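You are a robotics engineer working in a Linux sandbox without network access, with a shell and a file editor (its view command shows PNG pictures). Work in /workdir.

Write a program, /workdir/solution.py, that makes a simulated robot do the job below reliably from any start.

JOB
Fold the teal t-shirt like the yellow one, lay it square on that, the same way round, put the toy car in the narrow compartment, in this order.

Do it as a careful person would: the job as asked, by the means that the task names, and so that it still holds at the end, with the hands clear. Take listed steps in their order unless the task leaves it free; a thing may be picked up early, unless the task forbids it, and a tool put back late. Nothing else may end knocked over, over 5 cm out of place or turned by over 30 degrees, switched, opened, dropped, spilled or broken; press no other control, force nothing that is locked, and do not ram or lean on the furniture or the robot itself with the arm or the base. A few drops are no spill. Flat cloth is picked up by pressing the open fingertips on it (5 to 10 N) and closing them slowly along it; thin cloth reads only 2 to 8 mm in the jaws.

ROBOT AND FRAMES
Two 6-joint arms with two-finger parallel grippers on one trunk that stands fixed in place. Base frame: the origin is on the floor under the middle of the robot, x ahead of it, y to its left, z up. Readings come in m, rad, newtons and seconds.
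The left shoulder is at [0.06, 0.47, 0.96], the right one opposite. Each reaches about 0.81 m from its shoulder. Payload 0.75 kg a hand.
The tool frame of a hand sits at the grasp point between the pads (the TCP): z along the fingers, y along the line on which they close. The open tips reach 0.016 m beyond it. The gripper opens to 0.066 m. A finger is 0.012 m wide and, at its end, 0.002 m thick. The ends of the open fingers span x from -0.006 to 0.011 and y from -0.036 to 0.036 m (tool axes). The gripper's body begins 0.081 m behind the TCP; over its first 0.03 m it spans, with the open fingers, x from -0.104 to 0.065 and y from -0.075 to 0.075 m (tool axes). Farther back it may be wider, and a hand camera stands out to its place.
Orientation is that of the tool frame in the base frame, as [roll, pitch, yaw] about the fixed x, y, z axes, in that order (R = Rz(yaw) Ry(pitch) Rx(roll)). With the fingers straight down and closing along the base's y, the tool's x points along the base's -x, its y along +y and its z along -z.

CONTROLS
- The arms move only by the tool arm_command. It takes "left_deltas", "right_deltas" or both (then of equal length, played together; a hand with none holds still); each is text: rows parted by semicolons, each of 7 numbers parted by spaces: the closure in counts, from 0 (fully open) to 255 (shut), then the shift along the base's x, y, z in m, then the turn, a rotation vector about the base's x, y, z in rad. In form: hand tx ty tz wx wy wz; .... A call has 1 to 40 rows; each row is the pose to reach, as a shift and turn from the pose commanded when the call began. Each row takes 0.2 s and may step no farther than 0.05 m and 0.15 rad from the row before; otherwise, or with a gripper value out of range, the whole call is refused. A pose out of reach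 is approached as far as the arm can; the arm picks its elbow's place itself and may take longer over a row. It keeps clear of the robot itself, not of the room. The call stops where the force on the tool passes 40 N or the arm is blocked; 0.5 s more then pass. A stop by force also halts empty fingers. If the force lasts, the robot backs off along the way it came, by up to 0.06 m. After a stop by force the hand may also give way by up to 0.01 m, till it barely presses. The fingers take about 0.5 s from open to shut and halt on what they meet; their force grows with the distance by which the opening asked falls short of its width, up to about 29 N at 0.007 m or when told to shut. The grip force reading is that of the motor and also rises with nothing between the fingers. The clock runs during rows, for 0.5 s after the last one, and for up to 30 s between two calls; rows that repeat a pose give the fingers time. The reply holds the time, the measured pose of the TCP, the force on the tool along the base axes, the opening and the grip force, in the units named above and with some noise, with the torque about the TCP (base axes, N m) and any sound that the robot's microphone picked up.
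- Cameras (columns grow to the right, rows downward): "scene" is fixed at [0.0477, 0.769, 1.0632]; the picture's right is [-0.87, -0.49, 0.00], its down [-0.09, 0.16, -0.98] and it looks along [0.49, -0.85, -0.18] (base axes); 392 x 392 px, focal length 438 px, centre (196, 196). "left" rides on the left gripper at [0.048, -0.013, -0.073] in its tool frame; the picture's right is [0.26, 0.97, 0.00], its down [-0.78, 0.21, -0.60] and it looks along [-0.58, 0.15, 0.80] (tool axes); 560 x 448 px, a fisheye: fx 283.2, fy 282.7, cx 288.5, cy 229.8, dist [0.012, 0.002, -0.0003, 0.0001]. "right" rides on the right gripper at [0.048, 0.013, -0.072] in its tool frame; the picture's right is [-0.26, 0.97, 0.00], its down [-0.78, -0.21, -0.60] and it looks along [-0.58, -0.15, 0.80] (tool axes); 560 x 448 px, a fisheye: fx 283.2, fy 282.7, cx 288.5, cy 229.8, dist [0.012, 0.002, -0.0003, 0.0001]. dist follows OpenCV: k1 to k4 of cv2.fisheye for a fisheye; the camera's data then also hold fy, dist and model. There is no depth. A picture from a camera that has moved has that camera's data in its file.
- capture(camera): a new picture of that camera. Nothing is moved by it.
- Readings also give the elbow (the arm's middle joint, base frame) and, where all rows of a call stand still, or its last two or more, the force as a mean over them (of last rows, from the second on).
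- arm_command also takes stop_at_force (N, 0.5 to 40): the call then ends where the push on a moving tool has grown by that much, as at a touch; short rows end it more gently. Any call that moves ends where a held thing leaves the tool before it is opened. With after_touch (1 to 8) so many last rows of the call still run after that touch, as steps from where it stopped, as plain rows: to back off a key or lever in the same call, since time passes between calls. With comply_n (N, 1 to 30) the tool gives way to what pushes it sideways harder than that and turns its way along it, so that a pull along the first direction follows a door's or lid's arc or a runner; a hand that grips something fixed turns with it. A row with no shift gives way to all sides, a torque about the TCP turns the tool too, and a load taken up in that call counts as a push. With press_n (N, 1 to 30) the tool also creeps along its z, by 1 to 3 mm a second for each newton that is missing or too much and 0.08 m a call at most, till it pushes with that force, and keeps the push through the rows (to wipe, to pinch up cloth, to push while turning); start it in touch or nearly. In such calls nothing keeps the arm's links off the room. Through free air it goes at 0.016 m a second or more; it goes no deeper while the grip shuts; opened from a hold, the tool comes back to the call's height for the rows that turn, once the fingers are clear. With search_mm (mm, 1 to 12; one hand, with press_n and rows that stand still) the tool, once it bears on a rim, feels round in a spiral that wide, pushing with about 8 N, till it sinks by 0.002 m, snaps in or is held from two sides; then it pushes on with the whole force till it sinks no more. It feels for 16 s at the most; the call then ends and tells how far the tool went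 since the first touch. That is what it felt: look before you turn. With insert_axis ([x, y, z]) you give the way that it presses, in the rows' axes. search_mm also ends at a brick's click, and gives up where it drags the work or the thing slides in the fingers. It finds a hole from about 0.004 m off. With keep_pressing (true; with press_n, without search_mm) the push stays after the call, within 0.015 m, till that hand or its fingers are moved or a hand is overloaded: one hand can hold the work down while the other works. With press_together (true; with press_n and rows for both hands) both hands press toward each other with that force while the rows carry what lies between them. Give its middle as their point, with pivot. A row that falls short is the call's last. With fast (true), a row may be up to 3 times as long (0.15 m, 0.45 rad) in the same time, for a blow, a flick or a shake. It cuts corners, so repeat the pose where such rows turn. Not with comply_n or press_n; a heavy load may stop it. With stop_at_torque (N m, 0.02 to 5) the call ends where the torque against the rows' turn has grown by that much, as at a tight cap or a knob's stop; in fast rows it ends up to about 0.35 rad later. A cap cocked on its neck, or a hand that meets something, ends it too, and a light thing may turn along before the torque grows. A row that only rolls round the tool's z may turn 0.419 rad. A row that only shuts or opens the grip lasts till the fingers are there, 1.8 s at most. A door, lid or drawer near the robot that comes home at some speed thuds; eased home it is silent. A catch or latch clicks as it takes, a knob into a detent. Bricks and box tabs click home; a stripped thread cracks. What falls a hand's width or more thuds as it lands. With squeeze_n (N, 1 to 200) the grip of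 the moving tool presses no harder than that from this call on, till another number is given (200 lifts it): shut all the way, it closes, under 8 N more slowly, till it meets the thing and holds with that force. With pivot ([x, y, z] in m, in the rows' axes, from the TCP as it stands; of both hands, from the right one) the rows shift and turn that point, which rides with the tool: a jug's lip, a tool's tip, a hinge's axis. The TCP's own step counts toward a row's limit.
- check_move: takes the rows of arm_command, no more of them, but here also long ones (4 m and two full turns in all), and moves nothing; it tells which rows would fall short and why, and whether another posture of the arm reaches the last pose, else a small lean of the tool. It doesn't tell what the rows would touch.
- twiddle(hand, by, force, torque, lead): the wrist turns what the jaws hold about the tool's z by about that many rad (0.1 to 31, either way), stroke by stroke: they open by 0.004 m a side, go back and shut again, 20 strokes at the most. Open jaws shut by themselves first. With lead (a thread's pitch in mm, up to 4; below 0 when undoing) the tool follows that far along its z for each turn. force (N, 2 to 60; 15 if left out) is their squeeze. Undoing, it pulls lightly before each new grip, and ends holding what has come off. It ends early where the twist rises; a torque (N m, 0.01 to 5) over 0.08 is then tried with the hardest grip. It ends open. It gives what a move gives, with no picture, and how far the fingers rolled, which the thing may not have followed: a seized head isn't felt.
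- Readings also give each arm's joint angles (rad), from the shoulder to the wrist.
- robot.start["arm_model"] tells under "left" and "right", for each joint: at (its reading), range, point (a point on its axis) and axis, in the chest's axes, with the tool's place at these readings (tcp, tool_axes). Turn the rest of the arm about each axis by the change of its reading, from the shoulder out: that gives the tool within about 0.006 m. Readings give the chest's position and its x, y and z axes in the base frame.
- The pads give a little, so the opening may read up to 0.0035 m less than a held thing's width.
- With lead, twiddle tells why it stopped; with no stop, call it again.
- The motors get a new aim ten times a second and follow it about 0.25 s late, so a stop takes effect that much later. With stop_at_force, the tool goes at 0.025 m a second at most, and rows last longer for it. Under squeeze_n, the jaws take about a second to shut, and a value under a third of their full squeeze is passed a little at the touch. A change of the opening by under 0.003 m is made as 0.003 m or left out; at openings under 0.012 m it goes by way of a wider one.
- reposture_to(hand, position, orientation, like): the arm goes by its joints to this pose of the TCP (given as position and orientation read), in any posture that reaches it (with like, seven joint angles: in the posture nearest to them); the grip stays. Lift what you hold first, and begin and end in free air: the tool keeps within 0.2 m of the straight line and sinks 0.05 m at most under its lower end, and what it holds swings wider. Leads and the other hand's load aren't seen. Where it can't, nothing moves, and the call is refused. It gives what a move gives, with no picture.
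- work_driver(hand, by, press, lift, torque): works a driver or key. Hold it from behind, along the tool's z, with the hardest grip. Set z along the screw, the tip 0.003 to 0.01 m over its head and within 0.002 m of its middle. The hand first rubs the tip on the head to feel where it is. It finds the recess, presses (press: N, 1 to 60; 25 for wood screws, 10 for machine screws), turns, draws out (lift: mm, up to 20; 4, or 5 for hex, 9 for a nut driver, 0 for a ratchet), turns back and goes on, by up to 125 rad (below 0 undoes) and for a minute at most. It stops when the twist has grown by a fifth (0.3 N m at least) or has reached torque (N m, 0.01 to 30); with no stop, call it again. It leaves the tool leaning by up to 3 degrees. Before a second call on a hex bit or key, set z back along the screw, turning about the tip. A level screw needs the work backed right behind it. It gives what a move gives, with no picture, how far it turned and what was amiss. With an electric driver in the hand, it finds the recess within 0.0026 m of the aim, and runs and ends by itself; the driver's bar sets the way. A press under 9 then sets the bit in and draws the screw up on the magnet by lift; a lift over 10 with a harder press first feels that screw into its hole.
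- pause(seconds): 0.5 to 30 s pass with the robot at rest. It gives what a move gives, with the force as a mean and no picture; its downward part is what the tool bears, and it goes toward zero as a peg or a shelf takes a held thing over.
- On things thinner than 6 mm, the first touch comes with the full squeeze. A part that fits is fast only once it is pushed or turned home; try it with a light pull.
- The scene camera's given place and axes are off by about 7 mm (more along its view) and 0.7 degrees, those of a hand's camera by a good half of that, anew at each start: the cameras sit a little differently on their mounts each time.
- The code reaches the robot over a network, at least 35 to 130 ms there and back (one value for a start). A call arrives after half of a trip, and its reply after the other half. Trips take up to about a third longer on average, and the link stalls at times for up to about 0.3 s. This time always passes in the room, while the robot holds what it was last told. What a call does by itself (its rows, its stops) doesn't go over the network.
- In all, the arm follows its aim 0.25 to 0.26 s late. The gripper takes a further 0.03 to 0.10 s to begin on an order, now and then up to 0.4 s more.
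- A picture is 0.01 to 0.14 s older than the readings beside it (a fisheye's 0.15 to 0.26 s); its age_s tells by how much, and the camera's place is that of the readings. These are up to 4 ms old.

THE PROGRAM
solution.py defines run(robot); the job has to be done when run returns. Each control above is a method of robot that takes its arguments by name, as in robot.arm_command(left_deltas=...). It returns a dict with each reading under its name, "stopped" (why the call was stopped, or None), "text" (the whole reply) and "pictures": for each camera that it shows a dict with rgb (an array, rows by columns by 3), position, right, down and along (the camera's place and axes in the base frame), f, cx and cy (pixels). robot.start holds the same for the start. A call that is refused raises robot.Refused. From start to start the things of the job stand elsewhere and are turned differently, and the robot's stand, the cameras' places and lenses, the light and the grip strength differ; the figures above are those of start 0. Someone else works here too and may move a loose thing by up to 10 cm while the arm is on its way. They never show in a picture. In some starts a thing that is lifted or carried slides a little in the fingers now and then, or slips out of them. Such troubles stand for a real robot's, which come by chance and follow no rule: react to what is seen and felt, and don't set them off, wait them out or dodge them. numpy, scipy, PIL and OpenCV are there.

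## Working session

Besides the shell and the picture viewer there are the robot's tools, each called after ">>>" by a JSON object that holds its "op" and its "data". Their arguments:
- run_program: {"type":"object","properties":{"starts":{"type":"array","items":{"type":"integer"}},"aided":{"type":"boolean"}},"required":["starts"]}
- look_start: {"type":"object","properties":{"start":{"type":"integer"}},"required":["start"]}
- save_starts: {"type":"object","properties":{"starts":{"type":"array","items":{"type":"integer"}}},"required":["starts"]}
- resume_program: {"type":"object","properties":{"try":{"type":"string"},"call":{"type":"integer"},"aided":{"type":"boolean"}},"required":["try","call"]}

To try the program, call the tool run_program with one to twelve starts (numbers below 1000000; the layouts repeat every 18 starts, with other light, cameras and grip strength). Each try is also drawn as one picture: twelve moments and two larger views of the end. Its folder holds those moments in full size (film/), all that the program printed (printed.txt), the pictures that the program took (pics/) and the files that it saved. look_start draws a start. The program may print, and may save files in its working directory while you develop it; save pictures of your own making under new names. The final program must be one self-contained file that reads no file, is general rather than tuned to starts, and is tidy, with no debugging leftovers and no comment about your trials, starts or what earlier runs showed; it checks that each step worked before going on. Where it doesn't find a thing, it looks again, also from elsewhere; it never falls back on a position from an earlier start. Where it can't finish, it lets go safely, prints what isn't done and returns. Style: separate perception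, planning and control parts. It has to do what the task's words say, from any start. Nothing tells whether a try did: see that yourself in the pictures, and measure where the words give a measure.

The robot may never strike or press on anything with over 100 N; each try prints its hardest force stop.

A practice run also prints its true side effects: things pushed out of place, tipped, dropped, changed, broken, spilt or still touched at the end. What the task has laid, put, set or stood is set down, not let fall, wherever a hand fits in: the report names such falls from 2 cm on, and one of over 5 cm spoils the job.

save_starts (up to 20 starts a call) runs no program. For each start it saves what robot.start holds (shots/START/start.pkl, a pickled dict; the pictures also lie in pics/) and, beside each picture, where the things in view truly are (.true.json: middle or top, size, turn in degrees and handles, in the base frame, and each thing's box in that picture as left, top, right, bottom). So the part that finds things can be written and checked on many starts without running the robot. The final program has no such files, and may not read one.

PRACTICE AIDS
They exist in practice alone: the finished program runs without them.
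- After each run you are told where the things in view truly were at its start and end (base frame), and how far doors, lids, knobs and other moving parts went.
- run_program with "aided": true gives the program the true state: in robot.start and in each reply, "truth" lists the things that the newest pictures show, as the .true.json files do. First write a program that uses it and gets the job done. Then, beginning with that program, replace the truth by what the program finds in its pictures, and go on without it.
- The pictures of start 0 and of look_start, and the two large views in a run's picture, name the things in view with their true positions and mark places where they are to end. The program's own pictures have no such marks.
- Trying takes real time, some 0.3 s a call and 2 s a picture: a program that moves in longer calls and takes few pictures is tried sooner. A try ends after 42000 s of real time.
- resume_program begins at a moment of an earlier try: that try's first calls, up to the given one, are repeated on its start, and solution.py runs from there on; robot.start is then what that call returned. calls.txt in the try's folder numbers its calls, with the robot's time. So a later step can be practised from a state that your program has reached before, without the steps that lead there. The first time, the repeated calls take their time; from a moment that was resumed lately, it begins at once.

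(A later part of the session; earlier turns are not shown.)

```bash
cd /workdir; cat src/c_planning.py
```

```text
# =====================================================================================
# Planning: poses
# =====================================================================================

HAND_HULL = np.array([(0.065, 0.0, -0.09), (0.0, 0.06, -0.06), (0.0, -0.06, -0.06), (-0.115, 0.0, -0.125),
                      *itertools.product((-0.022, 0.022), (-0.075, 0.075), (-0.097, -0.115))])
CAMERA_PLACE, CLEAR_SIGHT = np.array([0.048, 0.0, -0.089]), np.array([-0.22, 0.0, 1.0])     # in the tool's axes
GOOD_MARGIN = 0.15
NEAREST_X = 0.265       # the hands keep this far from the trunk
SIDES = {"left": 1, "right": -1}
PARKED = {"left": Pose(np.array([0.33, 0.42, 1.05]), tool_axes(0.0)),
          "right": Pose(np.array([0.3, -0.25, 1.0]), tool_axes(rad(30)))}
REST = {h: Pose(np.array([0.36, 0.3 * side, 1.08]), FINGERS_DOWN) for h, side in SIDES.items()}


def raised(pose, height):
    return Pose(pose.tip + UP * height, pose.R)


def backed(pose, distance):
    return Pose(pose.tip - pose.R[:, 2] * distance, pose.R)


def opened(pose, opening):
    """Where the hand must be for its lower finger to stay in place as it opens by so much."""
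    return Pose(pose.tip + pose.R[:, 1] * np.sign(pose.R[2, 1]) * opening / 2, pose.R)


def yaw_of(pose):
    return heading(-perp(pose.R[:2, 1]))


def nearer_way_round(yaw, direction):
    """The yaw or its opposite, whichever is nearer to the direction."""
    return direction + wrap(2 * (yaw - direction)) / 2


def reaching(arm, tip, yaw, toward=None, least=0.0):
    """The pose at `tip` that leans least, toward the arm's bearing unless told otherwise."""
    tip = np.asarray(tip, float)
    toward = arm.bearing(tip) if toward is None else toward
    most = 50 + 400 * np.clip(tip[2] - TABLE_Z - 0.04, 0, 0.15)
    poses = [Pose(tip, tool_axes(yaw, lean, toward)) for lean in np.arange(least, rad(most), rad(2))]
    return max(poses, key=lambda pose: min(arm.margin(pose), GOOD_MARGIN))


def sidelong(arm, tip, yaw, toward, lean=rad(40)):
    """A pose that leans this way, or as nearly so as the arm's reach allows."""
    sense = np.sign(wrap(arm.bearing(tip) - toward))
    poses = [Pose(tip, tool_axes(yaw, lean + min(swing / 2, rad(9)), toward + sense * swing))
             for swing in rad(np.arange(0, 50, 2))]
    return max(poses, key=lambda pose: min(arm.margin(pose), 0.1))


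def pinching(arm, place, yaw, height=0.0):
    """The pose for a pinch: it leans only so that both fingertips stay level."""
    toward = nearer_way_round(yaw, arm.bearing(place))
    R = reaching(arm, above(place, height - 0.012), yaw, toward).R
    return Pose(above(place, height) + 0.006 * np.clip(R[2, 0] / 0.15, -1, 1) * R[:, 0], R)


def scooping(arm, edge, inward, yaw, depth, height, opening):
    """A pose leaning over an edge, its lower fingertip at that depth within the edge and that height."""
    R = sidelong(arm, above(edge + along(inward) * 0.05, 0.015), yaw, nearer_way_round(yaw + np.pi / 2, inward)).R
    return opened(Pose(above(edge + along(inward) * depth, height), R), opening)


def viewing(arm, target, height, yaw):
    """A pose whose camera sees the target from that height, clear of the fingers."""
    poses = []
    for lean in rad(sorted(range(-20, 50, 2), key=abs)):
        R = tool_axes(yaw, lean, arm.bearing(target))
        sight = R @ CLEAR_SIGHT
        poses.append(Pose(above(target, 0.0) + sight * height / sight[2] - R @ CAMERA_PLACE, R))
    return max(poses, key=lambda pose: min(arm.margin(pose), GOOD_MARGIN, arm.radius(pose.tip) - 0.1,
                                           GOOD_MARGIN + pose.tip[0] - NEAREST_X))


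def survey_poses(shift):
    """Poses of both hands whose pictures, taken together, show the table from many sides."""
    plan = [((0.36, 0.30, 1.12), 0, 0, 0), ((0.44, 0.42, 1.05), 60, 0, 0), ((0.42, 0.38, 1.0), 20, 25, -90),
            ((0.40, 0.25, 1.0), -20, 25, 90), ((0.34, 0.2, 0.92), -10, 0, 0), ((0.42, 0.26, 1.10), -80, 0, 0),
            ((0.56, 0.25, 1.08), -150, 22, -25), ((0.52, 0.22, 1.05), -30, 15, -25)]
    return [{h: Pose((np.array(tip) + shift) * [1, side, 1], tool_axes(rad(yaw * side), rad(lean), rad(toward * side)))
             for h, side in SIDES.items()} for tip, yaw, lean, toward in plan]


# =====================================================================================
# Planning: unfolding and folding
# =====================================================================================

Bench = namedtuple("Bench", "near right left")      # the part of the table where the shirt is folded
STRIP_WIDTH, STRIP_LENGTH = 0.161, 0.385
HANGING_END_Z, HANGING_LENGTH = 0.93, 0.41
LEFT_YAW = 60
FIRST_CREASE, STRETCH = (0.097, 0.348), 0.008


def bench_on(table):
    return Bench(table.near, min(-0.05, table.left - 0.39), table.left)


def ways_through(arms, legs, yaws):
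    """Poses for both hands; a leg gives each hand's x, y, height and, unless it is the usual one, yaw."""
    return {h: [reaching(arms[h], above(leg[i][:2], leg[i][2]), (*leg[i], yaws[i])[3]) for leg in legs]
            for i, h in enumerate(HANDS)}


def corner_to_lift(arm, shirt, bench, collar, attempt):
    """The corner to lift the shirt by: a sleeve's tip, else one toward the collar, else a near and sharp one."""
    def usable(corner):
        return (arm.margin(raised(corner_pinch(arm, corner, 0.012), -0.015)) > 0.05
                and corner.place[0] > bench.near + 0.005 and bench.right - 0.03 < corner.place[1] < bench.left)

    def rank(corner):
        if collar is None:
            return arm.radius(corner.place) + (corner.sharpness < rad(60))
        return -corner.place @ along(collar + rad(45))

    choice = list(filter(usable, open_sleeve_tips(shirt) + sorted(shirt.corners(), key=rank)))
    return choice[attempt % len(choice)] if choice else None


def corner_pinch(arm, corner, depth):
    place = corner.place + depth * corner.inward
    return pinching(arm, place, nearer_way_round(heading(corner.inward), arm.bearing(place)))


def hanging_place(bench):
    return np.array([max(bench.near + 0.14, 0.42), bench.right + 0.17])


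def hoisting(arm, start, bench):
    place = hanging_place(bench)
    return [raised(start, 0.04),
            reaching(arm, np.append((start.tip[:2] + place) / 2, 1.1), arm.bearing(place), least=rad(30)),
            reaching(arm, np.append(place, HANGING_END_Z + HANGING_LENGTH), arm.bearing(place), least=rad(60))]


def round_the_hanging_end(arm, bench):
    """Three poses on an arc round the hanging shirt's end, looking at it."""
    place = hanging_place(bench)
    ways = arm.bearing(place) + rad([45, 0, -40])
    return [Pose(np.append(place + [0, -0.03] - along(way) * 0.18, HANGING_END_Z + 0.04), tool_axes(way, rad(lean)))
            for way, lean in zip(ways, (65, 42, 65))]


def taking_the_end(arm, bench, end):
    """A nearly level approach to the hanging end."""
    poses = [Pose(end, tool_axes(arm.bearing(hanging_place(bench)) - rad(35), rad(lean))) for lean in (78, 70, 62, 54)]
    return max(([backed(pose, distance) for distance in (0.06, 0.02, -0.008)] for pose in poses),
               key=lambda way: min(0.05, *map(arm.margin, way)))


def diagonal_lay(arms, bench, span):
    """Stretch the shirt between the hands, then lay it down while drawing it toward the robot."""
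    x, y = np.clip(bench.near + 0.015, 0.27, 0.35), min(bench.right + 0.05, bench.left - 0.41)
    start = hanging_place(bench)[0] + 0.03
    legs = [((start, y + 0.03 + 0.73 * span, 0.26 + 0.58 * span), (start, y + 0.03, 0.26))]
    legs += [((x + ahead, y + span - 0.02, height), (x + ahead, y, height))
             for ahead, height in ((0.23, 0.335), (0.275, 0.305), (0.195, 0.215), (0.035, 0.06), (0.0, 0.02))]
    return ways_through(arms, legs, rad([-45, 60]))


def setting_down(arm, start, bench):
    """A way that lays cloth, held by one hand, down on the bench."""
    if start.tip[2] < TABLE_Z + 0.06:
        return [Pose(np.maximum(start.tip, [bench.near + 0.02, -1.0, 0.0]), start.R)]
    place = hanging_place(bench)
    out = along(arm.bearing(place))
    legs = [((2 * start.tip[:2] + place) / 3, 0.38), (place, 0.42), (place + 0.05 * out, 0.27), (place - 0.1 * out, 0.03)]
    return [reaching(arm, above(*leg), arm.bearing(place)) for leg in legs]


def shoulder_pinch(arm, shirt, lie, depth):
    """A pinch where the first fold is to run; it closes along the shoulder seam, and so takes both layers."""
    outward = perp(unit(lie.table(SHOULDER) - lie.table(COLLAR[0])))
    return pinching(arm, shirt.nearest(lie.table(FIRST_CREASE)) - depth * outward, heading(outward))


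def curtain_lay(arms, bench, held):
    """Lift the shirt by a shoulder and a hem corner and lay it out flat, the held side folded over.

    Gives both hands' ways, and the right hand's further way that turns the hem corner over."""
    left, right = held["left"].tip, held["right"].tip
    x, y, span = max(bench.near + 0.04, 0.29), bench.right + 0.012, dist(left[:2], right[:2]) + STRETCH
    far, yaws = min(x + 0.44, 0.795), rad([LEFT_YAW, 65])
    yaw = yaw_of(held["left"])
    legs = [((left[0] - 0.01, left[1], 0.05, yaw), (right[0] + 0.005, right[1] + 0.003, 0.04)),
            ((x + 0.2, y + span - 0.02, 0.26, (yaw + yaws[0]) / 2), (x + 0.08, y, 0.24))]
    for x_left, up_left, x_right, up_right in (
            (far - 0.16, 0.385, far - 0.24, 0.37), (far, 0.368, far - 0.10, 0.345), (x + 0.37, 0.31, x + 0.315, 0.28),
            (x + 0.28, 0.245, x + 0.255, 0.21), (x + 0.15, 0.14, x + 0.13, 0.125),
            (x + 0.02, 0.035, x - 0.005, 0.045), (x, 0.018, x - 0.03, 0.025)):
        apart = np.sqrt(span ** 2 - (x_left - x_right) ** 2 - (up_left - up_right) ** 2)
        legs.append(((x_left, y + apart, up_left), (x_right, y, up_right)))
    turning = [reaching(arms["right"], above((x + ahead, y), height), yaws[1])
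               for ahead, height in ((-0.025, 0.042), (0.0, 0.046), (0.02, 0.034), (0.032, 0.017))]
    return ways_through(arms, legs, yaws), turning


def hem_pinch(arm, corner, depth):
    return pinching(arm, corner.place + depth * corner.inward, heading(corner.inward) - np.pi / 2)


def sleeve_pinch(arm, shirt, lie, depth):
    """A pinch on the sleeve's upper edge near its tip, with the wrist wound up for turning it over."""
    outward = unit(lie.table(SLEEVE_TIP) - lie.table(SHOULDER))
    place = shirt.nearest(lie.table(SLEEVE_TIP) - 0.03 * outward) - depth * perp(outward)
    return pinching(arm, place, min(heading(outward) + np.pi, arm.bearing(place) + rad(160)))


def side_fold(arms, lie, held, crease):
    """Fold the open side over at the crease; the left hand rolls so that the sleeve turns over with it."""
    left, right = (lie.pattern(held[h].tip) for h in HANDS)
    sleeve, hem = left[0] - crease, max(right[0] - crease, 0.043)
    yaws = [yaw_of(held[h]) % (2 * np.pi) for h in HANDS]
    ways = {h: [] for h in HANDS}
    for out, up, up_hem, rolled in ((0.97, 0.2, 0.015, 0.0), (0.6, 0.65, 0.035, 0.25), (0.05, 0.98, 0.048, 0.5),
                                    (-0.4, 0.88, 0.045, 0.75), (-0.75, 0.55, 0.033, 0.95), (-0.97, 0.2, 0.018, 1.0)):
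        yaw = yaws[0] + rolled * (lie.angle + rad(30) - yaws[0])
        tip = above(lie.table((crease + out * sleeve, left[1])), up * sleeve)
        ways["left"].append(sidelong(arms["left"], tip, yaw, lie.angle - np.pi / 2, rad(35)) if rolled
                            else Pose(tip, held["left"].R))
        tip = above(lie.table((right[0] - hem + out * hem, right[1])), up_hem)
        ways["right"].append(reaching(arms["right"], tip, yaws[1]))
    return ways


def strip_swing(arm, bench, strip):
    """Draw the strip round by its hem end, on an arc, till the collar points to the robot."""
    radius, start, end = 0.205, strip.yaw - np.pi, rad(-10)
    first = strip.at((0.085 - strip.size[0] / 2 + radius, 0))
    last = np.array([min(bench.near + 0.311, 0.655), 0.12]) - radius * along(end)
    poses = []
    for share in np.linspace(0, 1, 9):
        angle, pivot = start + share * (end - start), first + min(share / 0.375, 1) * (last - first)
        poses.append(pinching(arm, pivot + radius * along(angle), angle, 0.005))
    return poses


PACKET_Y, FLIP_SPREAD = 0.125, 0.006
FLIP_HOLD, CARRY_HOLD = 0.068, 0.078    # how far from the collar the hands hold for the last fold, and for carrying
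CARRY_SPAN = 0.11                       # fingertips this close together get the narrower lower half, too
SQUARELY = {"left": 0.0, "right": 0.0}
ASLANT = {"left": rad(10), "right": rad(-30)}       # yaws that keep the hands' bodies away from the box


def side_scoops(block, edges, slants):
    """For each hand its edge, the heading that leads in from there, and its yaw."""
    return {h: (edge, block.yaw - side * np.pi / 2, block.yaw + slants[h])
            for (h, side), edge in zip(SIDES.items(), edges)}


def collar_flip(arms, bench, strip, held):
    """Draw the strip back, then roll its collar half over the hem half, low, so that the sides stay folded."""
    left, right = (held[h].tip[:2] for h in HANDS)
    start = strip._replace(centre=(left + right) / 2)
    back = strip._replace(centre=np.array([max(bench.near - 0.1, NEAREST_X), PACKET_Y]), yaw=0.0)
    half, end = dist(left, right) / 2 + FLIP_SPREAD, 2 * (PACKET_SIZE[0] - FLIP_HOLD)
    legs = [(start, 0.0, 0.02, 0), (back, 0.015, 0.025, 0), (back, 0.0, 0.06, 45), (back, 0.01, 0.075, 85),
            (back, 0.05, 0.085, 120), (back, end - 0.01, 0.085, 135), (back, end, 0.055, 146),
            (back, end - 0.003, 0.03, 150)]
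    return abreast(arms, half, legs, SQUARELY)


def abreast(arms, half, legs, slants):
    """Ways for hands that hold both sides; a leg gives a block, how far ahead in it, the height and the roll."""
    return {h: [sidelong(arms[h], above(block.at((ahead, side * half)), height),
                         block.yaw + slants[h] + side * rad(roll), block.yaw + slants[h] - side * np.pi / 2)
                for block, ahead, height, roll in legs] for h, side in SIDES.items()}


def carrying(arms, packet, held, pile):
    """Carry the packet onto the pile; its hanging fold is drawn over the divider, which pulls it straight."""
    left, right = (held[h].tip[:2] for h in HANDS)
    hold, top = packet.local((left + right) / 2), pile.top - TABLE_Z
    start, end = packet._replace(centre=packet.at(hold)), pile._replace(centre=pile.at(hold), yaw=pile.yaw + rad(3))
    legs = [(start, 0.0, 0.04, 0), (start, -0.025, 0.11, -10), (start, -0.03, 0.19, -15), (end, -0.09, 0.19, -15),
            (end, -0.08, top + 0.1, -15), (end, -0.04, top + 0.068, -15), (end, -0.003, top + 0.046, -12),
            (end, 0.018, top + 0.034, -5), (end, 0.015, top + 0.024, 0)]
    return abreast(arms, dist(left, right) / 2 + 0.003, legs, ASLANT)


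def fetching_pinch(arm, shirt, collar, box, floor_at):
    """A pinch on a stray shirt: within its outline, toward its collar, within reach and clear of the box's walls."""
    plan = Plan(TABLE_Z, shirt.outline.min(0) - 0.01, shirt.outline.max(0) + 0.01)
    depth = ndimage.distance_transform_edt(plan.filled(shirt.outline)) * plan.cell
    places = plan.points[..., :2]
    worth = (np.minimum(np.minimum(depth, 0.02), np.abs(box.distance(places)) - 0.015)
             + 0.1 * places @ along(np.pi if collar is None else collar) - 0.3 * np.maximum(arm.radius(places), 0.58))
    place = places[np.unravel_index(np.argmax(np.where(depth > 0, worth, -1)), worth.shape)]
    return pinching(arm, place, arm.bearing(place), floor_at(place))


# =====================================================================================
# Planning: the box and the car
# =====================================================================================

def wall_grip(arm, box, height, twist=0.0):
    """A pose astride the box's end wall."""
    return reaching(arm, above(box.at((-box.size[0] / 2, 0)), height), box.yaw + twist + np.pi / 2)


def wall_twist(box, place):
    """The wall gives in the grip, so a box that is turned on the spot needs the hand to turn farther."""
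    on_the_spot = dist(box.centre, place.centre) < 0.04
    return np.clip(2 * wrap(place.yaw - box.yaw), -rad(5), rad(5)) * on_the_spot


def scooping_hull(arm, scoop):
    """The points of a scooping hand that come lower than the box's rim."""
    poses = [scooping(arm, *scoop, depth, 0.0, FULL_OPENING) for depth in (-0.016, 0.02)]
    points = np.concatenate([pose.tip + HAND_HULL @ pose.R.T for pose in poses])
    return points[points[:, 2] < TABLE_Z + BOX_HEIGHT + 0.005]


def box_for_laying(arms, bench, room, box, pile, scoops):
    """Where the box must stand for both hands to reach the pile, with room to take up the packet."""
    hand = scooping_hull(arms["right"], scoops["right"])

    def worth(place):
        left_side, end_wall = pile.carried(box, place).at((0.045, 0.07)), place.at((-box.size[0] / 2, 0))
        return min(0.735 - arms["left"].radius(left_side), place.distance(hand).min() - 0.005,
                   room.at(place.outline()).min() + 0.005, end_wall[0] - NEAREST_X + 0.025,
                   place.centre[0] - bench.near - 0.045)

    best = max((box._replace(centre=np.array([x, y]), yaw=yaw) for yaw in rad([5, 10, 15, 20])
                for x in np.arange(0.39, 0.47, 0.005) for y in np.arange(-0.26, -0.18, 0.005)), key=worth)
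    return box if worth(box) > min(worth(best) - 0.01, 0.0) else best


def box_off_the_bench(bench, box):
    """Where the box leaves the bench free: where it stands, if it does so there."""
    outline = box.outline()
    if outline[outline[:, 0] < bench.near + 0.36, 1].max(initial=-1.0) < bench.right - 0.07:
        return box
    return box._replace(centre=np.array([max(box.centre[0], bench.near + 0.3), bench.right - 0.08 - box.size[1] / 2]),
                        yaw=0.0)


def passing(*stops):
    """The blocks that the box fills on its way from stop to stop."""
    return [a._replace(centre=a.centre + share * (b.centre - a.centre), yaw=a.yaw + share * wrap(b.yaw - a.yaw))
            for a, b in zip(stops, stops[1:]) for share in np.linspace(0, 1, 6)]


def folding_space(bench):
    return Block(np.array([bench.near + 0.25, (bench.left + bench.right - 0.04) / 2]), 0.0,
                 np.array([0.6, bench.left - bench.right + 0.04]), TABLE_Z)


def scooping_space(arms, packet, scoops):
    """The packet, and the space that the hands need beside it."""
    return [packet] + [block_around(np.r_[scooping_hull(arms[h], scoops[h])[:, :2], [scoops[h][0]]], TABLE_Z)
                       for h in HANDS]


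def free_place(bench, room, needed, car, cost):
    """The car at a roomy place off the blocks that are needed; `cost` ranks equally roomy places."""
    def clearance(places):
        return np.min([block.distance(places) for block in needed]
                      + [room.at(places) - 0.012, places[:, 0] - bench.near, bench.left - places[:, 1] - 0.02], 0)

    places = room.plan.points[..., :2].reshape(-1, 2)
    place = places[np.argmax(np.minimum(clearance(places), 0.06) - cost(places))]
    return max((car._replace(centre=place, yaw=yaw) for yaw in rad([90, 120, 60, 30, 150, 0])),
               key=lambda parked: min(clearance(parked.outline()).min(), 0.03))


def parking_place(arms, bench, room, needed, car):
    """Where the car can wait: near it and, if may be, within the right hand's reach."""
    def cost(places):
        left, right = (np.abs(arms[h].radius(places) - 0.39) < 0.17 for h in HANDS)
        return 0.02 * np.linalg.norm(places - car.centre, axis=1) + np.where(right, 0, np.where(left, 0.015, 1))

    return free_place(bench, room, needed, car, cost)


def handover_place(arms, bench, room, needed, car):
    """Where one hand can leave the car for the other; only the left one may have to lean there."""
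    left, right = (arms[h].radius for h in HANDS)
    car = free_place(bench, room, needed, car, lambda places: 0.4 * np.maximum(left(places) - 0.05, right(places)))
    return car._replace(yaw=arms["left"].bearing(car.centre))


CAR_GRIP = 0.015        # the fingertips' height over the car's underside
CAR_CLEARANCE, CAR_REACH = 0.015, 0.66


def car_grip(arm, car):
    """A pose astride the middle of the car's body."""
    return reaching(arm, np.append(car.centre, car.top - CAR_HEIGHT + CAR_GRIP),
                    nearer_way_round(car.yaw, arm.bearing(car.centre) + rad(20)))


def car_set_down(arm, car, width):
    """Where to let go of the car; fingers that hold it by its wheels fit only into the compartment's top."""
    in_the_box = car.top > TABLE_Z + CAR_HEIGHT + COMPARTMENT_FLOOR / 2
    return raised(car_grip(arm, car), max((width - 0.031) * in_the_box, -0.002))


def car_way(arm, obstacles, car, goal):
    """Carry the car low, and lift it only over what stands in its way."""
    start, end = car_grip(arm, car), car_grip(arm, goal)
    poses = [between(start, end, share) for share in np.linspace(0, 1, 31)]
    low = min(start.tip[2], end.tip[2])
    heights = np.array([max([low] + [block.top + CAR_GRIP for block in obstacles if block.distance(pose.tip) < 0.045])
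                        for pose in poses])
    over = np.nonzero(heights > low)[0]
    first, last = (max(over[0] - 1, 0), min(over[-1] + 1, 30)) if len(over) else (0, 30)
    legs = [(0, heights[0]), (first, heights[0]), (first, heights.max()), (last, heights.max()), (last, heights[-1]),
            (30, heights[-1])]
    return [Pose(np.append(poses[i].tip[:2], z + CAR_CLEARANCE), poses[i].R) for i, z in dict.fromkeys(legs)]
```

```bash
cd /workdir; cat src/b3_shirt.py src/d_control.py
```

```text
# =====================================================================================
# Perception: the teal shirt
# =====================================================================================

Corner = namedtuple("Corner", "place inward sharpness")


class Shirt(namedtuple("Shirt", "outline z star whole views")):
    """The lying shirt: its outline (counter-clockwise, a point every 2 mm) and that line's height, the middle of
    its print if that shows, whether all of the outline was in sight, and the pictures that it was found in."""

    def block(self, direction):
        return block_around(self.outline, TABLE_Z).facing(direction)

    def fill(self):
        """The share of its block that it covers."""
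        return cv2.contourArea(np.float32(self.outline)) / np.prod(self.block(0.0).size)

    def corners(self, side=0.03):
        """The outline's jutting corners; `sharpness` is the angle by which the outline turns there."""
        steps, outline = int(side / 0.002), self.outline
        before, after = outline - np.roll(outline, steps, 0), np.roll(outline, -steps, 0) - outline
        turn = wrap(np.arctan2(after[:, 1], after[:, 0]) - np.arctan2(before[:, 1], before[:, 0]))
        peaks = (turn == ndimage.maximum_filter1d(turn, 2 * steps, mode="wrap")) & (turn > rad(30))
        return [Corner(outline[i], unit(unit(after[i]) - unit(before[i])), turn[i]) for i in np.nonzero(peaks)[0]]

    def corner_near(self, place):
        near = [c for c in self.corners(0.024) if c.sharpness > rad(45) and dist(c.place, place) < 0.035]
        return min(near, key=lambda c: dist(c.place, place), default=None)

    def nearest(self, place):
        return self.outline[np.argmin(np.linalg.norm(self.outline - place, axis=1))]

    def sides(self, block, ahead):
        """Its left and its right edge, so far ahead of the middle of its block."""
        local = block.local(self.outline)
        across = local[np.abs(local[:, 0] - ahead) < 0.005, 1]
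        return block.at([(ahead, across.max()), (ahead, across.min())])


def find_shirt(views, height):
    """The shirt whose edges lie at this height over the table, or None."""
    z = TABLE_Z + height
    plan = Plan(z, (0.1, -0.55), (0.95, 0.7), 0.002)
    share, seen = plan.blend(views, lambda view: coloured(view, "teal"))
    outlines = plan.patches(cv2.morphologyEx((share > 0.7).astype(np.uint8), cv2.MORPH_CLOSE, disc(2)), 0.006)
    if not outlines:
        return None
    outline = outlines[0] if cv2.contourArea(np.float32(outlines[0]), True) > 0 else outlines[0][::-1]
    outline = ndimage.gaussian_filter1d(outline, 1.0, axis=0, mode="wrap")
    run = np.r_[0, np.cumsum(np.linalg.norm(np.roll(outline, -1, 0) - outline, axis=1))]
    outline = np.c_[tuple(np.interp(np.arange(0, run[-1], 0.002), run[:-1], line, period=run[-1])
                          for line in outline.T)]
    rim = cv2.dilate(plan.filled(outline), disc(4)) - cv2.erode(plan.filled(outline), disc(1))
    return Shirt(outline, z, star_centre(views, outline, z), bool(seen[rim > 0].all()), list(views))


PACKET_SIZE, STAR_TO_COLLAR, CREASE_LENGTH = np.array([0.195, 0.18]), 0.111, 0.04


def creased_area(shirt, packet):
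    """The area of the dark creases on the folded shirt's chest, in the view that shows most of it."""
    plan = Plan(shirt.z, packet.centre - 0.15, packet.centre + 0.15, 0.001)
    chest = cv2.erode(plan.filled(shirt.outline), disc(14)) > 0
    chest &= packet.local(plan.points)[..., 0] < packet.local(shirt.star)[0] + 0.048
    cloths = [plan.blend([view], lambda view: coloured(view, "teal"))[0] > 0.5 for view in shirt.views]
    best = np.argmax([cloth[chest].sum() for cloth in cloths])
    cloth = cv2.erode(cloths[best].astype(np.uint8), disc(3)) > 0
    light = plan.blend([shirt.views[best]], lambda view: view.rgb[..., 1])[0]
    light = np.log(cv2.GaussianBlur(light.astype(np.float32), (0, 0), 1.3) + 4)
    dark = cv2.morphologyEx(np.where(cloth, light, np.median(light[cloth])), cv2.MORPH_BLACKHAT, disc(6))
    return np.sum(dark[cloth & chest] > 0.14) * plan.cell ** 2


def sticking_out(shirt, packet):
    """How far a part juts from either side of the folded shirt."""
    edges = np.abs([packet.local(shirt.sides(packet, share * packet.size[0]))[:, 1]
                    for share in np.linspace(-0.45, 0.45, 19)])
    return (edges.max(0) - np.percentile(edges, 65, axis=0)).max()


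def packet_fault(shirt, packet, leeway):
    """What keeps the folded shirt from being neat, or None."""
    if shirt.star is None:
        return "its front is not on top"
    star = packet.local(shirt.star)
    faults = {"it is not of the yellow one's size": np.abs(packet.size - PACKET_SIZE).max() - 0.02,
              "its collar is tucked in": star[0] + STAR_TO_COLLAR - packet.size[0] / 2 - 0.015,
              "its collar is off the middle": abs(star[1]) - 0.02,
              "a part of it sticks out": sticking_out(shirt, packet) - 0.014,
              "it is creased": creased_area(shirt, packet) / CREASE_LENGTH - 0.006}
    worst = max(faults, key=faults.get)
    return worst if faults[worst] > leeway else None


def hanging_ends(views, holder):
    """The ends of the hanging shirt, the lowest first: for each, its middle 2 cm above its tip."""
    offsets = np.arange(-0.14, 0.141, 0.004)
    heights = np.arange(holder[2] - 0.5, holder[2] - 0.15, 0.004)
    space = np.stack(np.meshgrid(holder[0] + offsets, holder[1] + offsets, heights, indexing="ij"), -1)
    possible, witnesses = np.ones(space.shape[:3], bool), np.zeros(space.shape[:3])
    for view in views:
        pixels = view.project(space.reshape(-1, len(heights), 3))
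        teal = cv2.dilate(coloured(view, "teal").astype(np.uint8), disc(1))
        teal, seen = (sample(image, pixels).reshape(possible.shape) > 0.5 for image in (teal, ~view.hidden))
        possible &= teal | ~seen
        witnesses += teal
    labels, count = ndimage.label(possible & (witnesses >= 2))
    if not count:
        return []
    cloth = labels == 1 + np.argmax(np.bincount(labels.ravel())[1:])
    underside = np.where(cloth.any(2), cloth.argmax(2), len(heights))
    ends = []
    for level in range(underside.min(), underside.min() + 12):
        lobes = ndimage.label(underside <= level + 5, np.ones((3, 3)))[0]
        for lobe in np.unique(lobes[underside == level]):
            if underside[lobes == lobe].min() == level:
                ends.append(np.append(space[lobes == lobe, 0, :2].mean(0), heights[0] + 0.004 * level + 0.016))
    return ends


# The shirt's pattern: across from its middle line, and up from its hem.
HEM_CORNER, ARMPIT, SLEEVE_TIP, SHOULDER = np.array([(0.135, 0.0), (0.146, 0.217), (0.231, 0.272), (0.128, 0.332)])
SLEEVE = [ARMPIT, (0.182, 0.202), SLEEVE_TIP, SHOULDER]
COLLAR = [(0.056, 0.368), (0.05, 0.376), (0.025, 0.364), (0.0, 0.362)]
MIRROR = np.array([-1.0, 1.0])


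def stitched(corners):
    """Points every 6 mm along a line through the corners."""
    corners = np.array(corners, float)
    return np.concatenate([np.linspace(a, b, int(dist(a, b) / 0.006) + 1, endpoint=False)
                           for a, b in zip(corners, corners[1:])])


OPEN_SLEEVE = stitched([(0.144, 0.18)] + SLEEVE + COLLAR[:1])
OPEN_SIDE = stitched([(0.0, 0.0), HEM_CORNER] + SLEEVE + COLLAR)
OPEN_TOP = stitched([(0.142, 0.14)] + SLEEVE + COLLAR + [MIRROR * p for p in COLLAR[-2::-1] + [SHOULDER]])


class Lie(namedtuple("Lie", "origin angle fit")):
    """How the pattern lies on the table, and the share of it that the outline bears out."""

    def axes(self):
        return np.array([along(self.angle), perp(along(self.angle))])

    def table(self, points):
        return self.origin + np.asarray(points) @ self.axes()

    def pattern(self, places):
        return (np.asarray(places)[..., :2] - self.origin) @ self.axes().T


def fit_pattern(shirt, part, tip=SLEEVE_TIP):
    """Where a part of the pattern fits the shirt's outline best; `tip` is a corner of that part."""
    tree = cKDTree(shirt.outline)

    def gaps(x):
        return tree.query(Lie(x[:2], x[2], 0).table(part))[0]

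    tries = [np.append(corner.place - Lie(0.0, angle, 0).table(tip), angle)
             for corner in shirt.corners() for angle in rad(np.arange(0, 360, 6))]
    tries.sort(key=lambda x: np.minimum(gaps(x), 0.025).sum())
    fits = [minimize(lambda x: np.log1p((gaps(x) / 0.005) ** 2).sum(), x, method="Nelder-Mead",
                     options={"initial_simplex": x + np.r_[np.zeros((1, 3)), np.diag([0.01, 0.01, 0.06])],
                              "xatol": 3e-4, "fatol": 0.1}) for x in tries[:4]]
    if not fits:
        return Lie(np.zeros(2), 0.0, 0.0)
    x = min(fits, key=lambda fit: fit.fun).x
    return Lie(x[:2], wrap(x[2]), float(np.mean(gaps(x) < 0.012)))


def open_sleeve_tips(shirt):
    """The corners that are the tips of sleeves lying flat, that of the shirt's own right sleeve first."""
    tips = []
    for side in (np.ones(2), MIRROR) if shirt.star is None else (MIRROR, np.ones(2)):
        lie = fit_pattern(shirt, OPEN_SLEEVE * side, SLEEVE_TIP * side)
        if lie.fit > 0.92:
            tips.append(shirt.corner_near(lie.table(SLEEVE_TIP * side)))
    return [tip for tip in tips if tip]


def folded_edge(shirt, lie):
    """How far from the middle line the side opposite the open one ends, from the hem to the shoulder."""
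    points = lie.pattern(shirt.outline)
    return np.array([-points[np.abs(points[:, 1] - up) < 0.004, 0].min(initial=0.0)
                     for up in np.linspace(0.03, 0.32, 16)])
# =====================================================================================
# Control: moving
# =====================================================================================

ROW_SHIFT, ROW_TURN, ROWS_PER_CALL = 0.048, 0.145, 40
SHUT, EMPTY_WIDTH, TWO_LAYERS = 0.0, 0.0007, 0.0016


def rows_needed(a, b, shift=ROW_SHIFT, turn=ROW_TURN):
    travel = max(dist(a.tip, b.tip), dist(tcp(a), tcp(b)))
    return int(max(np.ceil(travel / shift), np.ceil(np.linalg.norm(rotvec(b.R @ a.R.T)) / turn), 1))


def tcp(pose):
    return pose.tip - TIP * pose.R[:, 2]


def row_text(origin, rows):
    lines = []
    for pose, opening in rows:
        closure = int(round(255 * np.clip(1 - opening / FULL_OPENING, 0, 1)))
        change = np.r_[tcp(pose) - tcp(origin), rotvec(pose.R @ origin.R.T)]
        lines.append(f"{closure} " + " ".join(f"{x:.5f}" for x in change))
    return "; ".join(lines)


def early_end(reply):
    """Why a call ended before its last row was done, or None."""
    return reply["stopped"] or next((line for line in reply["text"].splitlines() if "out of reach" in line), None)


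def listed(ways):
    return {h: [way] if isinstance(way, Pose) else list(way) for h, way in ways.items()}


class Body:
    """Moves the hands in true coordinates, and keeps the newest readings."""

    def __init__(self, robot):
        self.robot = robot
        chest = np.array(robot.start["chest position"])
        self.arms = {h: Arm(robot.start["arm_model"][h], chest) for h in HANDS}
        self.take(robot.start)
        self.opening = {h: FULL_OPENING for h in HANDS}
        self.holding = {h: False for h in HANDS}
        self.sent, self.aim, self.lag, self.adrift = {}, {}, {}, True
        for hand in HANDS:
            self.restart(hand)

    def take(self, reply):
        self.read, self.width = {}, {}
        for hand in HANDS:
            R = Rotation.from_euler("xyz", reply[hand + "_orientation"]).as_matrix()
            self.read[hand] = Pose(np.array(reply[hand + "_position"]) + TIP * R[:, 2], R)
            self.width[hand] = reply[hand + "_width"]

    def restart(self, hand):
        """Go on from the measured pose, which is roughly the robot's command after a stop."""
        self.sent[hand], self.aim[hand] = self.read[hand], self.pose(hand)
        self.lag[hand], self.adrift = np.zeros(6), True

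    def rest(self):
        """Send both hands to their resting poses, which makes the commanded poses known exactly."""
        for hand, pose in REST.items():
            self.take(self.robot.reposture_to(
                hand=hand, position=tcp(pose).tolist(), like=np.insert(self.arms[hand].inverse(pose), 2, 0).tolist(),
                orientation=Rotation.from_matrix(pose.R).as_euler("xyz").tolist()))
            self.restart(hand)
            self.sent[hand] = pose
        self.adrift = False

    def pose(self, hand):
        return self.arms[hand].true_pose(self.read[hand])

    def held(self):
        """Where the fingertips truly are, with the axes that they were sent to."""
        return {h: Pose(self.pose(h).tip, self.aim[h].R) for h in HANDS}

    def look(self, *hands, wait=0.5):
        """Pictures from these hands' cameras, once all has come to rest."""
        self.take(self.robot.pause(seconds=wait))
        self.check_holds()
        return [View(self.robot.capture(camera=h)["pictures"][h], self.arms[h], self.read[h]) for h in hands]

    def commands(self, hand, path):
        """The poses to command for a true path: joint errors, friction and limits are allowed for."""
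        arm, lag, poses = self.arms[hand], self.lag[hand], []
        before = arm.inverse(self.aim[hand])
        for pose in path:
            q = arm.inverse(pose)
            lifting = np.array([0.004, 0.0042 * abs(arm.gravity_torque(q)[1]), 0.014, 0.004, 0.005, 0.005])
            lowering = np.array([0.004, 0.0, 0.002, 0.004, 0.003, 0.005])
            lag = np.clip(lag + 4 * (q - before), -lifting, lowering)
            command = np.clip(q - arm.joint_error(q) + lag, *(arm.limits + [0.02, -0.02]).T)
            poses.append((arm.forward(command), lag))
            before = q
        return poses

    def play(self, paths, openings=None):
        """Run equally long true paths, one for each hand named, with one opening or one for each pose."""
        count = max(map(len, paths.values()), default=0)
        done, stops = 0, 0
        while done < count:
            commands = {h: self.commands(h, paths[h][done:]) for h in paths}
            rows, index, last = {h: [] for h in paths}, [], dict(self.sent)
            for i in range(count - done):
                parts = max(rows_needed(last[h], commands[h][i][0]) for h in paths)
                if index and len(index) + parts > ROWS_PER_CALL:
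                    break
                for h in paths:
                    opening = self.opening[h] if openings is None else np.broadcast_to(openings, count)[done + i]
                    rows[h] += [(between(last[h], commands[h][i][0], (k + 1) / parts), opening) for k in range(parts)]
                    last[h] = commands[h][i][0]
                index += [i] * parts
            reply = self.robot.arm_command(**{h + "_deltas": row_text(self.sent[h], rows[h]) for h in paths})
            self.take(reply)
            trouble = early_end(reply)
            row = re.search(r"row (\d+)", trouble or "")
            row = min(int(row[1]), len(index)) - 1 if row else -1
            for h in paths:
                self.sent[h], self.lag[h] = commands[h][index[row]]
                self.aim[h], self.opening[h] = paths[h][done + index[row]], rows[h][row][1]
                if reply["stopped"] or h in (trouble or ""):
                    self.restart(h)
            self.check_holds(trouble if "left the tool" in (trouble or "") else "")
            done, stops = done + index[row] + 1, stops + bool(trouble)
            if stops > 2:
                raise Failure("an arm is held up: " + trouble)

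    def check_holds(self, slip=""):
        lost = [h for h in HANDS if self.holding[h] and (self.width[h] < EMPTY_WIDTH or h + " hand" in slip)]
        for hand in lost:
            self.holding[hand] = False
        if lost:
            raise Failure(f"the {' and the '.join(lost)} hand lost its hold")

    def check_reach(self, hand, pose):
        if self.arms[hand].margin(pose) < -0.05:
            raise Failure(f"the {hand} arm does not reach {np.round(pose.tip, 2)}")

    def lines(self, starts, ways, step, turn):
        """Paths along straight lines through the poses, the hands going leg by leg together."""
        paths, at = {h: [] for h in ways}, dict(starts)
        for leg in zip(*ways.values()):
            ends = dict(zip(ways, leg))
            for h, end in ends.items():
                self.check_reach(h, end)
            count = max(rows_needed(at[h], ends[h], step, turn) for h in ways)
            for h in ways:
                paths[h] += [between(at[h], ends[h], (i + 1) / count) for i in range(count)]
            at.update(ends)
        return paths

    def move(self, step=0.028, turn=0.1, opening=None, **ways):
        """Move the hands named along straight lines through their poses."""
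        self.play(self.lines(self.aim, listed(ways), step, turn), opening)

    def travel(self, opening=None, step=0.025, **ways):
        """Move the hands named to their first poses by turning each joint evenly, then on along lines."""
        ways, spans, count = listed(ways), {}, 1
        for h, (end, *_) in ways.items():
            self.check_reach(h, end)
            spans[h] = self.arms[h].inverse(self.aim[h]), self.arms[h].inverse(end)
            coarse = [self.arms[h].forward(q) for q in np.linspace(*spans[h], 7)]
            count = max(count, *(rows_needed(a, b, 0.04 / 6, 0.125 / 6) for a, b in zip(coarse, coarse[1:])))
        onward = self.lines({h: way[0] for h, way in ways.items()}, {h: way[1:] for h, way in ways.items()}, step, 0.1)
        paths = {h: [self.arms[h].forward(q) for q in np.linspace(*spans[h], count + 1)[1:]] + onward[h] for h in ways}
        self.play(paths, opening)

    def set_opening(self, hands, opening, rows=1):
        """Open or shut the fingers where they are."""
        ramp = np.linspace(max((self.opening[h] for h in hands), default=0), opening, rows + 1)[1:]
        self.holding.update({h: False for h in hands})
        self.play({h: [raised(self.aim[h], 0.0002 * (i % 2 - 1)) for i in range(rows + 1)] for h in hands},
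                  [*ramp, opening])
        self.holding.update({h: opening == SHUT and self.width[h] > EMPTY_WIDTH for h in hands})


# =====================================================================================
# Control: taking hold and letting go
# =====================================================================================

class Hands(Body):
    """The ways in which the hands take hold of things."""

    def make_room_for(self, hand):
        """Park the other hand, unless it holds something."""
        other = HANDS[1 - HANDS.index(hand)]
        if not self.holding[other] and dist(self.aim[other].tip, PARKED[other].tip) > 0.01:
            self.travel(FULL_OPENING, **{other: PARKED[other]})

    def pressing(self, hand, pose, force):
        """The pose to aim at for the soft arm to press at `pose` with about this force."""
        return raised(pose, -force * self.arms[hand].radius(pose.tip) ** 2 / 310)

    def corrected(self, hand, pose):
        """The pose to aim at for the hand to get to `pose`, given how far it is off its aim now."""
        return Pose(pose.tip - self.pose(hand).tip + self.aim[hand].tip, pose.R)

    def pinch(self, hand, plan, opening=0.024, least=EMPTY_WIDTH):
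        """Pinch up flat cloth, if may be to the `least` thickness; plan(extra) is so much farther from its edge."""
        arm = self.arms[hand]
        for extra, wanted in ((0.0, least), (0.004, least), (0.009, EMPTY_WIDTH)):
            pose = plan(extra)
            self.travel(opening + 2 * extra, **{hand: [raised(pose, 0.075 if extra else 0.12), raised(pose, 0.025)]})
            creep = np.append(along(arm.bearing(pose.tip)) * 0.02 * max(arm.radius(pose.tip) - 0.4, 0), -0.002)
            self.move(0.009, **{hand: self.pressing(hand, self.corrected(hand, Pose(pose.tip - creep, pose.R)), 7)})
            self.set_opening([hand], SHUT, 5)
            if self.width[hand] > wanted:
                return
            self.release([hand], opening, 0.05)
        raise Failure("the cloth was not caught")

    def scoop(self, edges, opening, depth=0.022):
        """Slide the lower fingers under these edges and shut on all their layers."""
        table = {h: 0.0 for h in edges}

        def poses(*places):
            return {h: [scooping(self.arms[h], *edges[h], within, table[h] + height, width)
                        for within, height, width in places] for h in edges}

        self.travel(opening, **poses((-0.02, 0.14, opening), (-0.018, 0.03, opening)))
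        self.move(0.006, **poses((-0.014, -0.002, opening)))
        table = {h: self.pose(h).tip[2] - level[0].tip[2] for h, level in poses((0.0, 0.0, opening)).items()}
        if self.adrift or max(table.values()) > 0.015:
            raise Failure("a hand has come down on something")
        self.move(0.01, **poses((-0.014, 0.0, opening), (depth, 0.002, opening)))
        widths = [*np.linspace(opening, SHUT, 6)[1:], SHUT, SHUT]
        self.play(poses(*((depth, 0.003 + 0.0007 * i, w) for i, w in enumerate(widths[1:] + [SHUT]))), widths)
        self.holding.update({h: self.width[h] > EMPTY_WIDTH for h in edges})
        if not all(self.holding[h] for h in edges):
            raise Failure("the cloth's edge was not caught")

    def drag(self, hand, poses):
        """Draw cloth along under the open fingertips."""
        self.travel(FULL_OPENING, **{hand: [raised(poses[0], 0.12), raised(poses[0], 0.04)]})
        self.move(0.015, **{hand: self.pressing(hand, poses[0], 4)})
        self.move(0.02, 0.07, **{hand: [self.pressing(hand, pose, 4) for pose in poses[1:]]})
        self.move(**{hand: raised(poses[-1], 0.1)})

    def release(self, hands, opening=0.025, up=0.1):
        self.set_opening(hands, opening)
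        self.move(**{h: reaching(self.arms[h], self.aim[h].tip + UP * up, yaw_of(self.aim[h]))
                     if self.arms[h].margin(raised(self.aim[h], up)) < 0.05 else raised(self.aim[h], up) for h in hands})

    def withdraw(self, opening):
        """Open both hands, the lower fingers staying where they are, and draw them out from under the cloth."""
        widths = [*np.linspace(max(self.width.values()), opening, 5)[1:], opening]
        self.holding.update({h: False for h in HANDS})
        self.play({h: [opened(self.aim[h], width - self.width[h]) for width in widths] for h in HANDS}, widths)
        self.move(0.018, **{h: [backed(self.aim[h], 0.06), raised(backed(self.aim[h], 0.06), 0.08)] for h in HANDS})
```

```bash
cd /workdir; cat src/a_geometry.py
```

```text
"""Fold the teal t-shirt, lay it on the yellow one and put the toy car in the narrow compartment."""
import itertools
import re
from collections import namedtuple

import cv2
import numpy as np
from scipy import ndimage
from scipy.optimize import least_squares, minimize
from scipy.spatial import cKDTree
from scipy.spatial.transform import Rotation

# =====================================================================================
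# Geometry
# =====================================================================================

HANDS = ("left", "right")
TABLE_Z = 0.74
TIP = 0.016                     # the fingertips lie this far beyond the TCP
FULL_OPENING = 0.066
UP = np.array([0.0, 0.0, 1.0])
FINGERS_DOWN = np.diag([-1.0, 1.0, -1.0])
rad = np.radians

Pose = namedtuple("Pose", "tip R")      # the point between the fingertips and the tool's axes


class Failure(Exception):
    """A step that could not be done."""


def unit(v):
    v = np.asarray(v, float)
    return v / max(np.linalg.norm(v), 1e-12)


def rot(w):
    return cv2.Rodrigues(np.asarray(w, float).reshape(3, 1))[0]


def rotvec(R):
    return Rotation.from_matrix(R).as_rotvec()


def nearest_rotation(M):
    u, _, v = np.linalg.svd(M)
    return u @ v


def wrap(angle):
    return (angle + np.pi) % (2 * np.pi) - np.pi


def heading(v):
    return float(np.arctan2(v[1], v[0]))


def along(angle):
    return np.array([np.cos(angle), np.sin(angle)])


def perp(v):
    return np.array([-v[1], v[0]])


def dist(a, b):
    return float(np.linalg.norm(np.asarray(a, float) - b))


def above(xy, height):
    return np.array([xy[0], xy[1], TABLE_Z + height])


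def tool_axes(yaw, lean=0.0, toward=None):
    """Fingers down with the camera facing `yaw`, the tips then swung by `lean` to `toward`."""
    toward = yaw if toward is None else toward
    return rot(lean * np.array([np.sin(toward), -np.cos(toward), 0.0])) @ rot(UP * yaw) @ FINGERS_DOWN


def between(a, b, t):
    return Pose(a.tip + t * (b.tip - a.tip), rot(t * rotvec(b.R @ a.R.T)) @ a.R)


class Arm:
    """Kinematics of one arm, and the errors between its readings and its true pose."""

    LINK_MASSES = (0.8, 0.8, 0.9)

    def __init__(self, model, chest):
        real = [0, 1, 3, 4, 5, 6]
        self.q0 = np.array(model["at"])[real]
        self.limits = np.array(model["range"])[real]
        self.points = np.array(model["point"])[real] + chest
        self.axes = np.array([unit(a) for a in np.array(model["axis"])[real]])
        self.p0 = np.array(model["tcp"]) + chest
        self.R0 = nearest_rotation(np.array(model["tool_axes"]).T)
        self.shoulder = self.points[1]
        upper = self.points[2] - self.points[1]
        self.lengths = (np.linalg.norm(upper), dist(self.points[4], self.points[2]),
                        dist(self.p0, self.points[4]))
        self.sign = np.sign(self.axes[0, 2])
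        self.bend = np.arctan2(upper[:2] @ along(self.sign * self.q0[0]), upper[2]) - self.q0[1]
        self.limits[2, 0] = self.bend + 0.1
        self.errors = np.zeros(18)      # joint offsets, joint sags, camera turn, camera shift

    def frames(self, q):
        """Points on the joints' axes, these axes, and the TCP's place and axes."""
        R, t, points, axes = np.eye(3), np.zeros(3), [], []
        for point, axis, angle in zip(self.points, self.axes, q - self.q0):
            points.append(R @ point + t)
            axes.append(R @ axis)
            turn = rot(axis * angle)
            t, R = R @ (point - turn @ point) + t, R @ turn
        return np.array(points), np.array(axes), R @ self.p0 + t, R @ self.R0

    def forward(self, q):
        p, R = self.frames(q)[2:]
        return Pose(p + TIP * R[:, 2], R)

    def inverse(self, pose):
        """The joint angles for a pose; those of the stretched arm if it lies too far."""
        l1, l2, l3 = self.lengths
        z = pose.R[:, 2]
        wrist = pose.tip - (l3 + TIP) * z - self.shoulder
        swing, reach = heading(wrist), np.clip(np.linalg.norm(wrist), abs(l1 - l2) + 1e-6, l1 + l2 - 1e-6)
        upper = (np.arctan2(np.hypot(*wrist[:2]), wrist[2])
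                 - np.arccos((l1 ** 2 + reach ** 2 - l2 ** 2) / (2 * l1 * reach)))
        lower = upper + np.pi - np.arccos((l1 ** 2 + l2 ** 2 - reach ** 2) / (2 * l1 * l2))
        side = np.append(perp(along(swing)), 0.0)
        forearm = np.append(along(swing) * np.sin(lower), np.cos(lower))
        hinge = unit(np.cross(forearm, z))
        return np.array([
            self.sign * swing, upper - self.bend, lower - upper + self.bend,
            self.sign * np.arctan2(np.cross(side, hinge) @ forearm, side @ hinge),
            np.arccos(np.clip(forearm @ z, -1, 1)),
            self.sign * np.arctan2(np.cross(hinge, pose.R[:, 1]) @ z, hinge @ pose.R[:, 1])])

    def margin(self, pose):
        """The angle by which the nearest joint stays off its limit; below zero if out of reach."""
        q = self.inverse(pose)
        return float(min((q - self.limits[:, 0]).min(), (self.limits[:, 1] - q).min(), q[4] - 0.1))

    def gravity_torque(self, q):
        points, axes, _, R = self.frames(q)
        centres = [(points[1] + points[2]) / 2, (points[2] + points[4]) / 2, points[4] + 0.09 * R[:, 2]]
        torque = np.zeros(6)
        for centre, mass, last in zip(centres, self.LINK_MASSES, (1, 2, 5)):
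            moments = np.cross(centre - points[:last + 1], -9.81 * mass * UP)
            torque[:last + 1] += (moments * axes[:last + 1]).sum(1)
        return torque

    def joint_error(self, q):
        return self.errors[:6] + self.errors[6:12] * self.gravity_torque(q)

    def true_pose(self, read):
        q = self.inverse(read)
        return self.forward(q + self.joint_error(q))

    def bearing(self, point):
        return heading(np.asarray(point)[:2] - self.shoulder[:2])

    def radius(self, point):
        return np.linalg.norm(np.asarray(point)[..., :2] - self.shoulder[:2], axis=-1)


class Camera:
    """A picture with the place and the lens of its camera."""

    def __init__(self, picture):
        self.rgb = picture["rgb"]
        self.p = np.array(picture["position"], float)
        self.R = nearest_rotation(np.array([picture["right"], picture["down"], picture["along"]]).T)
        self.focal = np.array([picture["f"], picture.get("fy", picture["f"])])
        self.centre = np.array([picture["cx"], picture["cy"]])
        self.k = np.array(picture["dist"]) if "dist" in picture else None

    def stretch(self, angle):
        a2 = angle * angle
        return 1 + a2 * (self.k[0] + a2 * (self.k[1] + a2 * (self.k[2] + a2 * self.k[3])))

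    def project(self, points):
        local = (np.asarray(points, float) - self.p) @ self.R
        if self.k is None:
            return local[..., :2] / np.maximum(local[..., 2:], 1e-6) * self.focal + self.centre
        off_axis = np.hypot(local[..., 0], local[..., 1])
        angle = np.arctan2(off_axis, local[..., 2])
        scale = angle * self.stretch(angle) / np.maximum(off_axis, 1e-9)
        return local[..., :2] * scale[..., None] * self.focal + self.centre

    def own_rays(self, pixels):
        m = (np.asarray(pixels, float) - self.centre) / self.focal
        bent = np.maximum(np.linalg.norm(m, axis=-1), 1e-9)
        angle = np.arctan(bent)
        if self.k is not None:
            for _ in range(6):
                angle = bent / self.stretch(angle)
        return np.concatenate([m * (np.sin(angle) / bent)[..., None], np.cos(angle)[..., None]], -1)

    def rays(self, pixels):
        return self.own_rays(pixels) @ self.R.T

    def on_plane(self, pixels, z):
        d = self.rays(pixels)
        return self.p + d * ((z - self.p[2]) / d[..., 2])[..., None]
```

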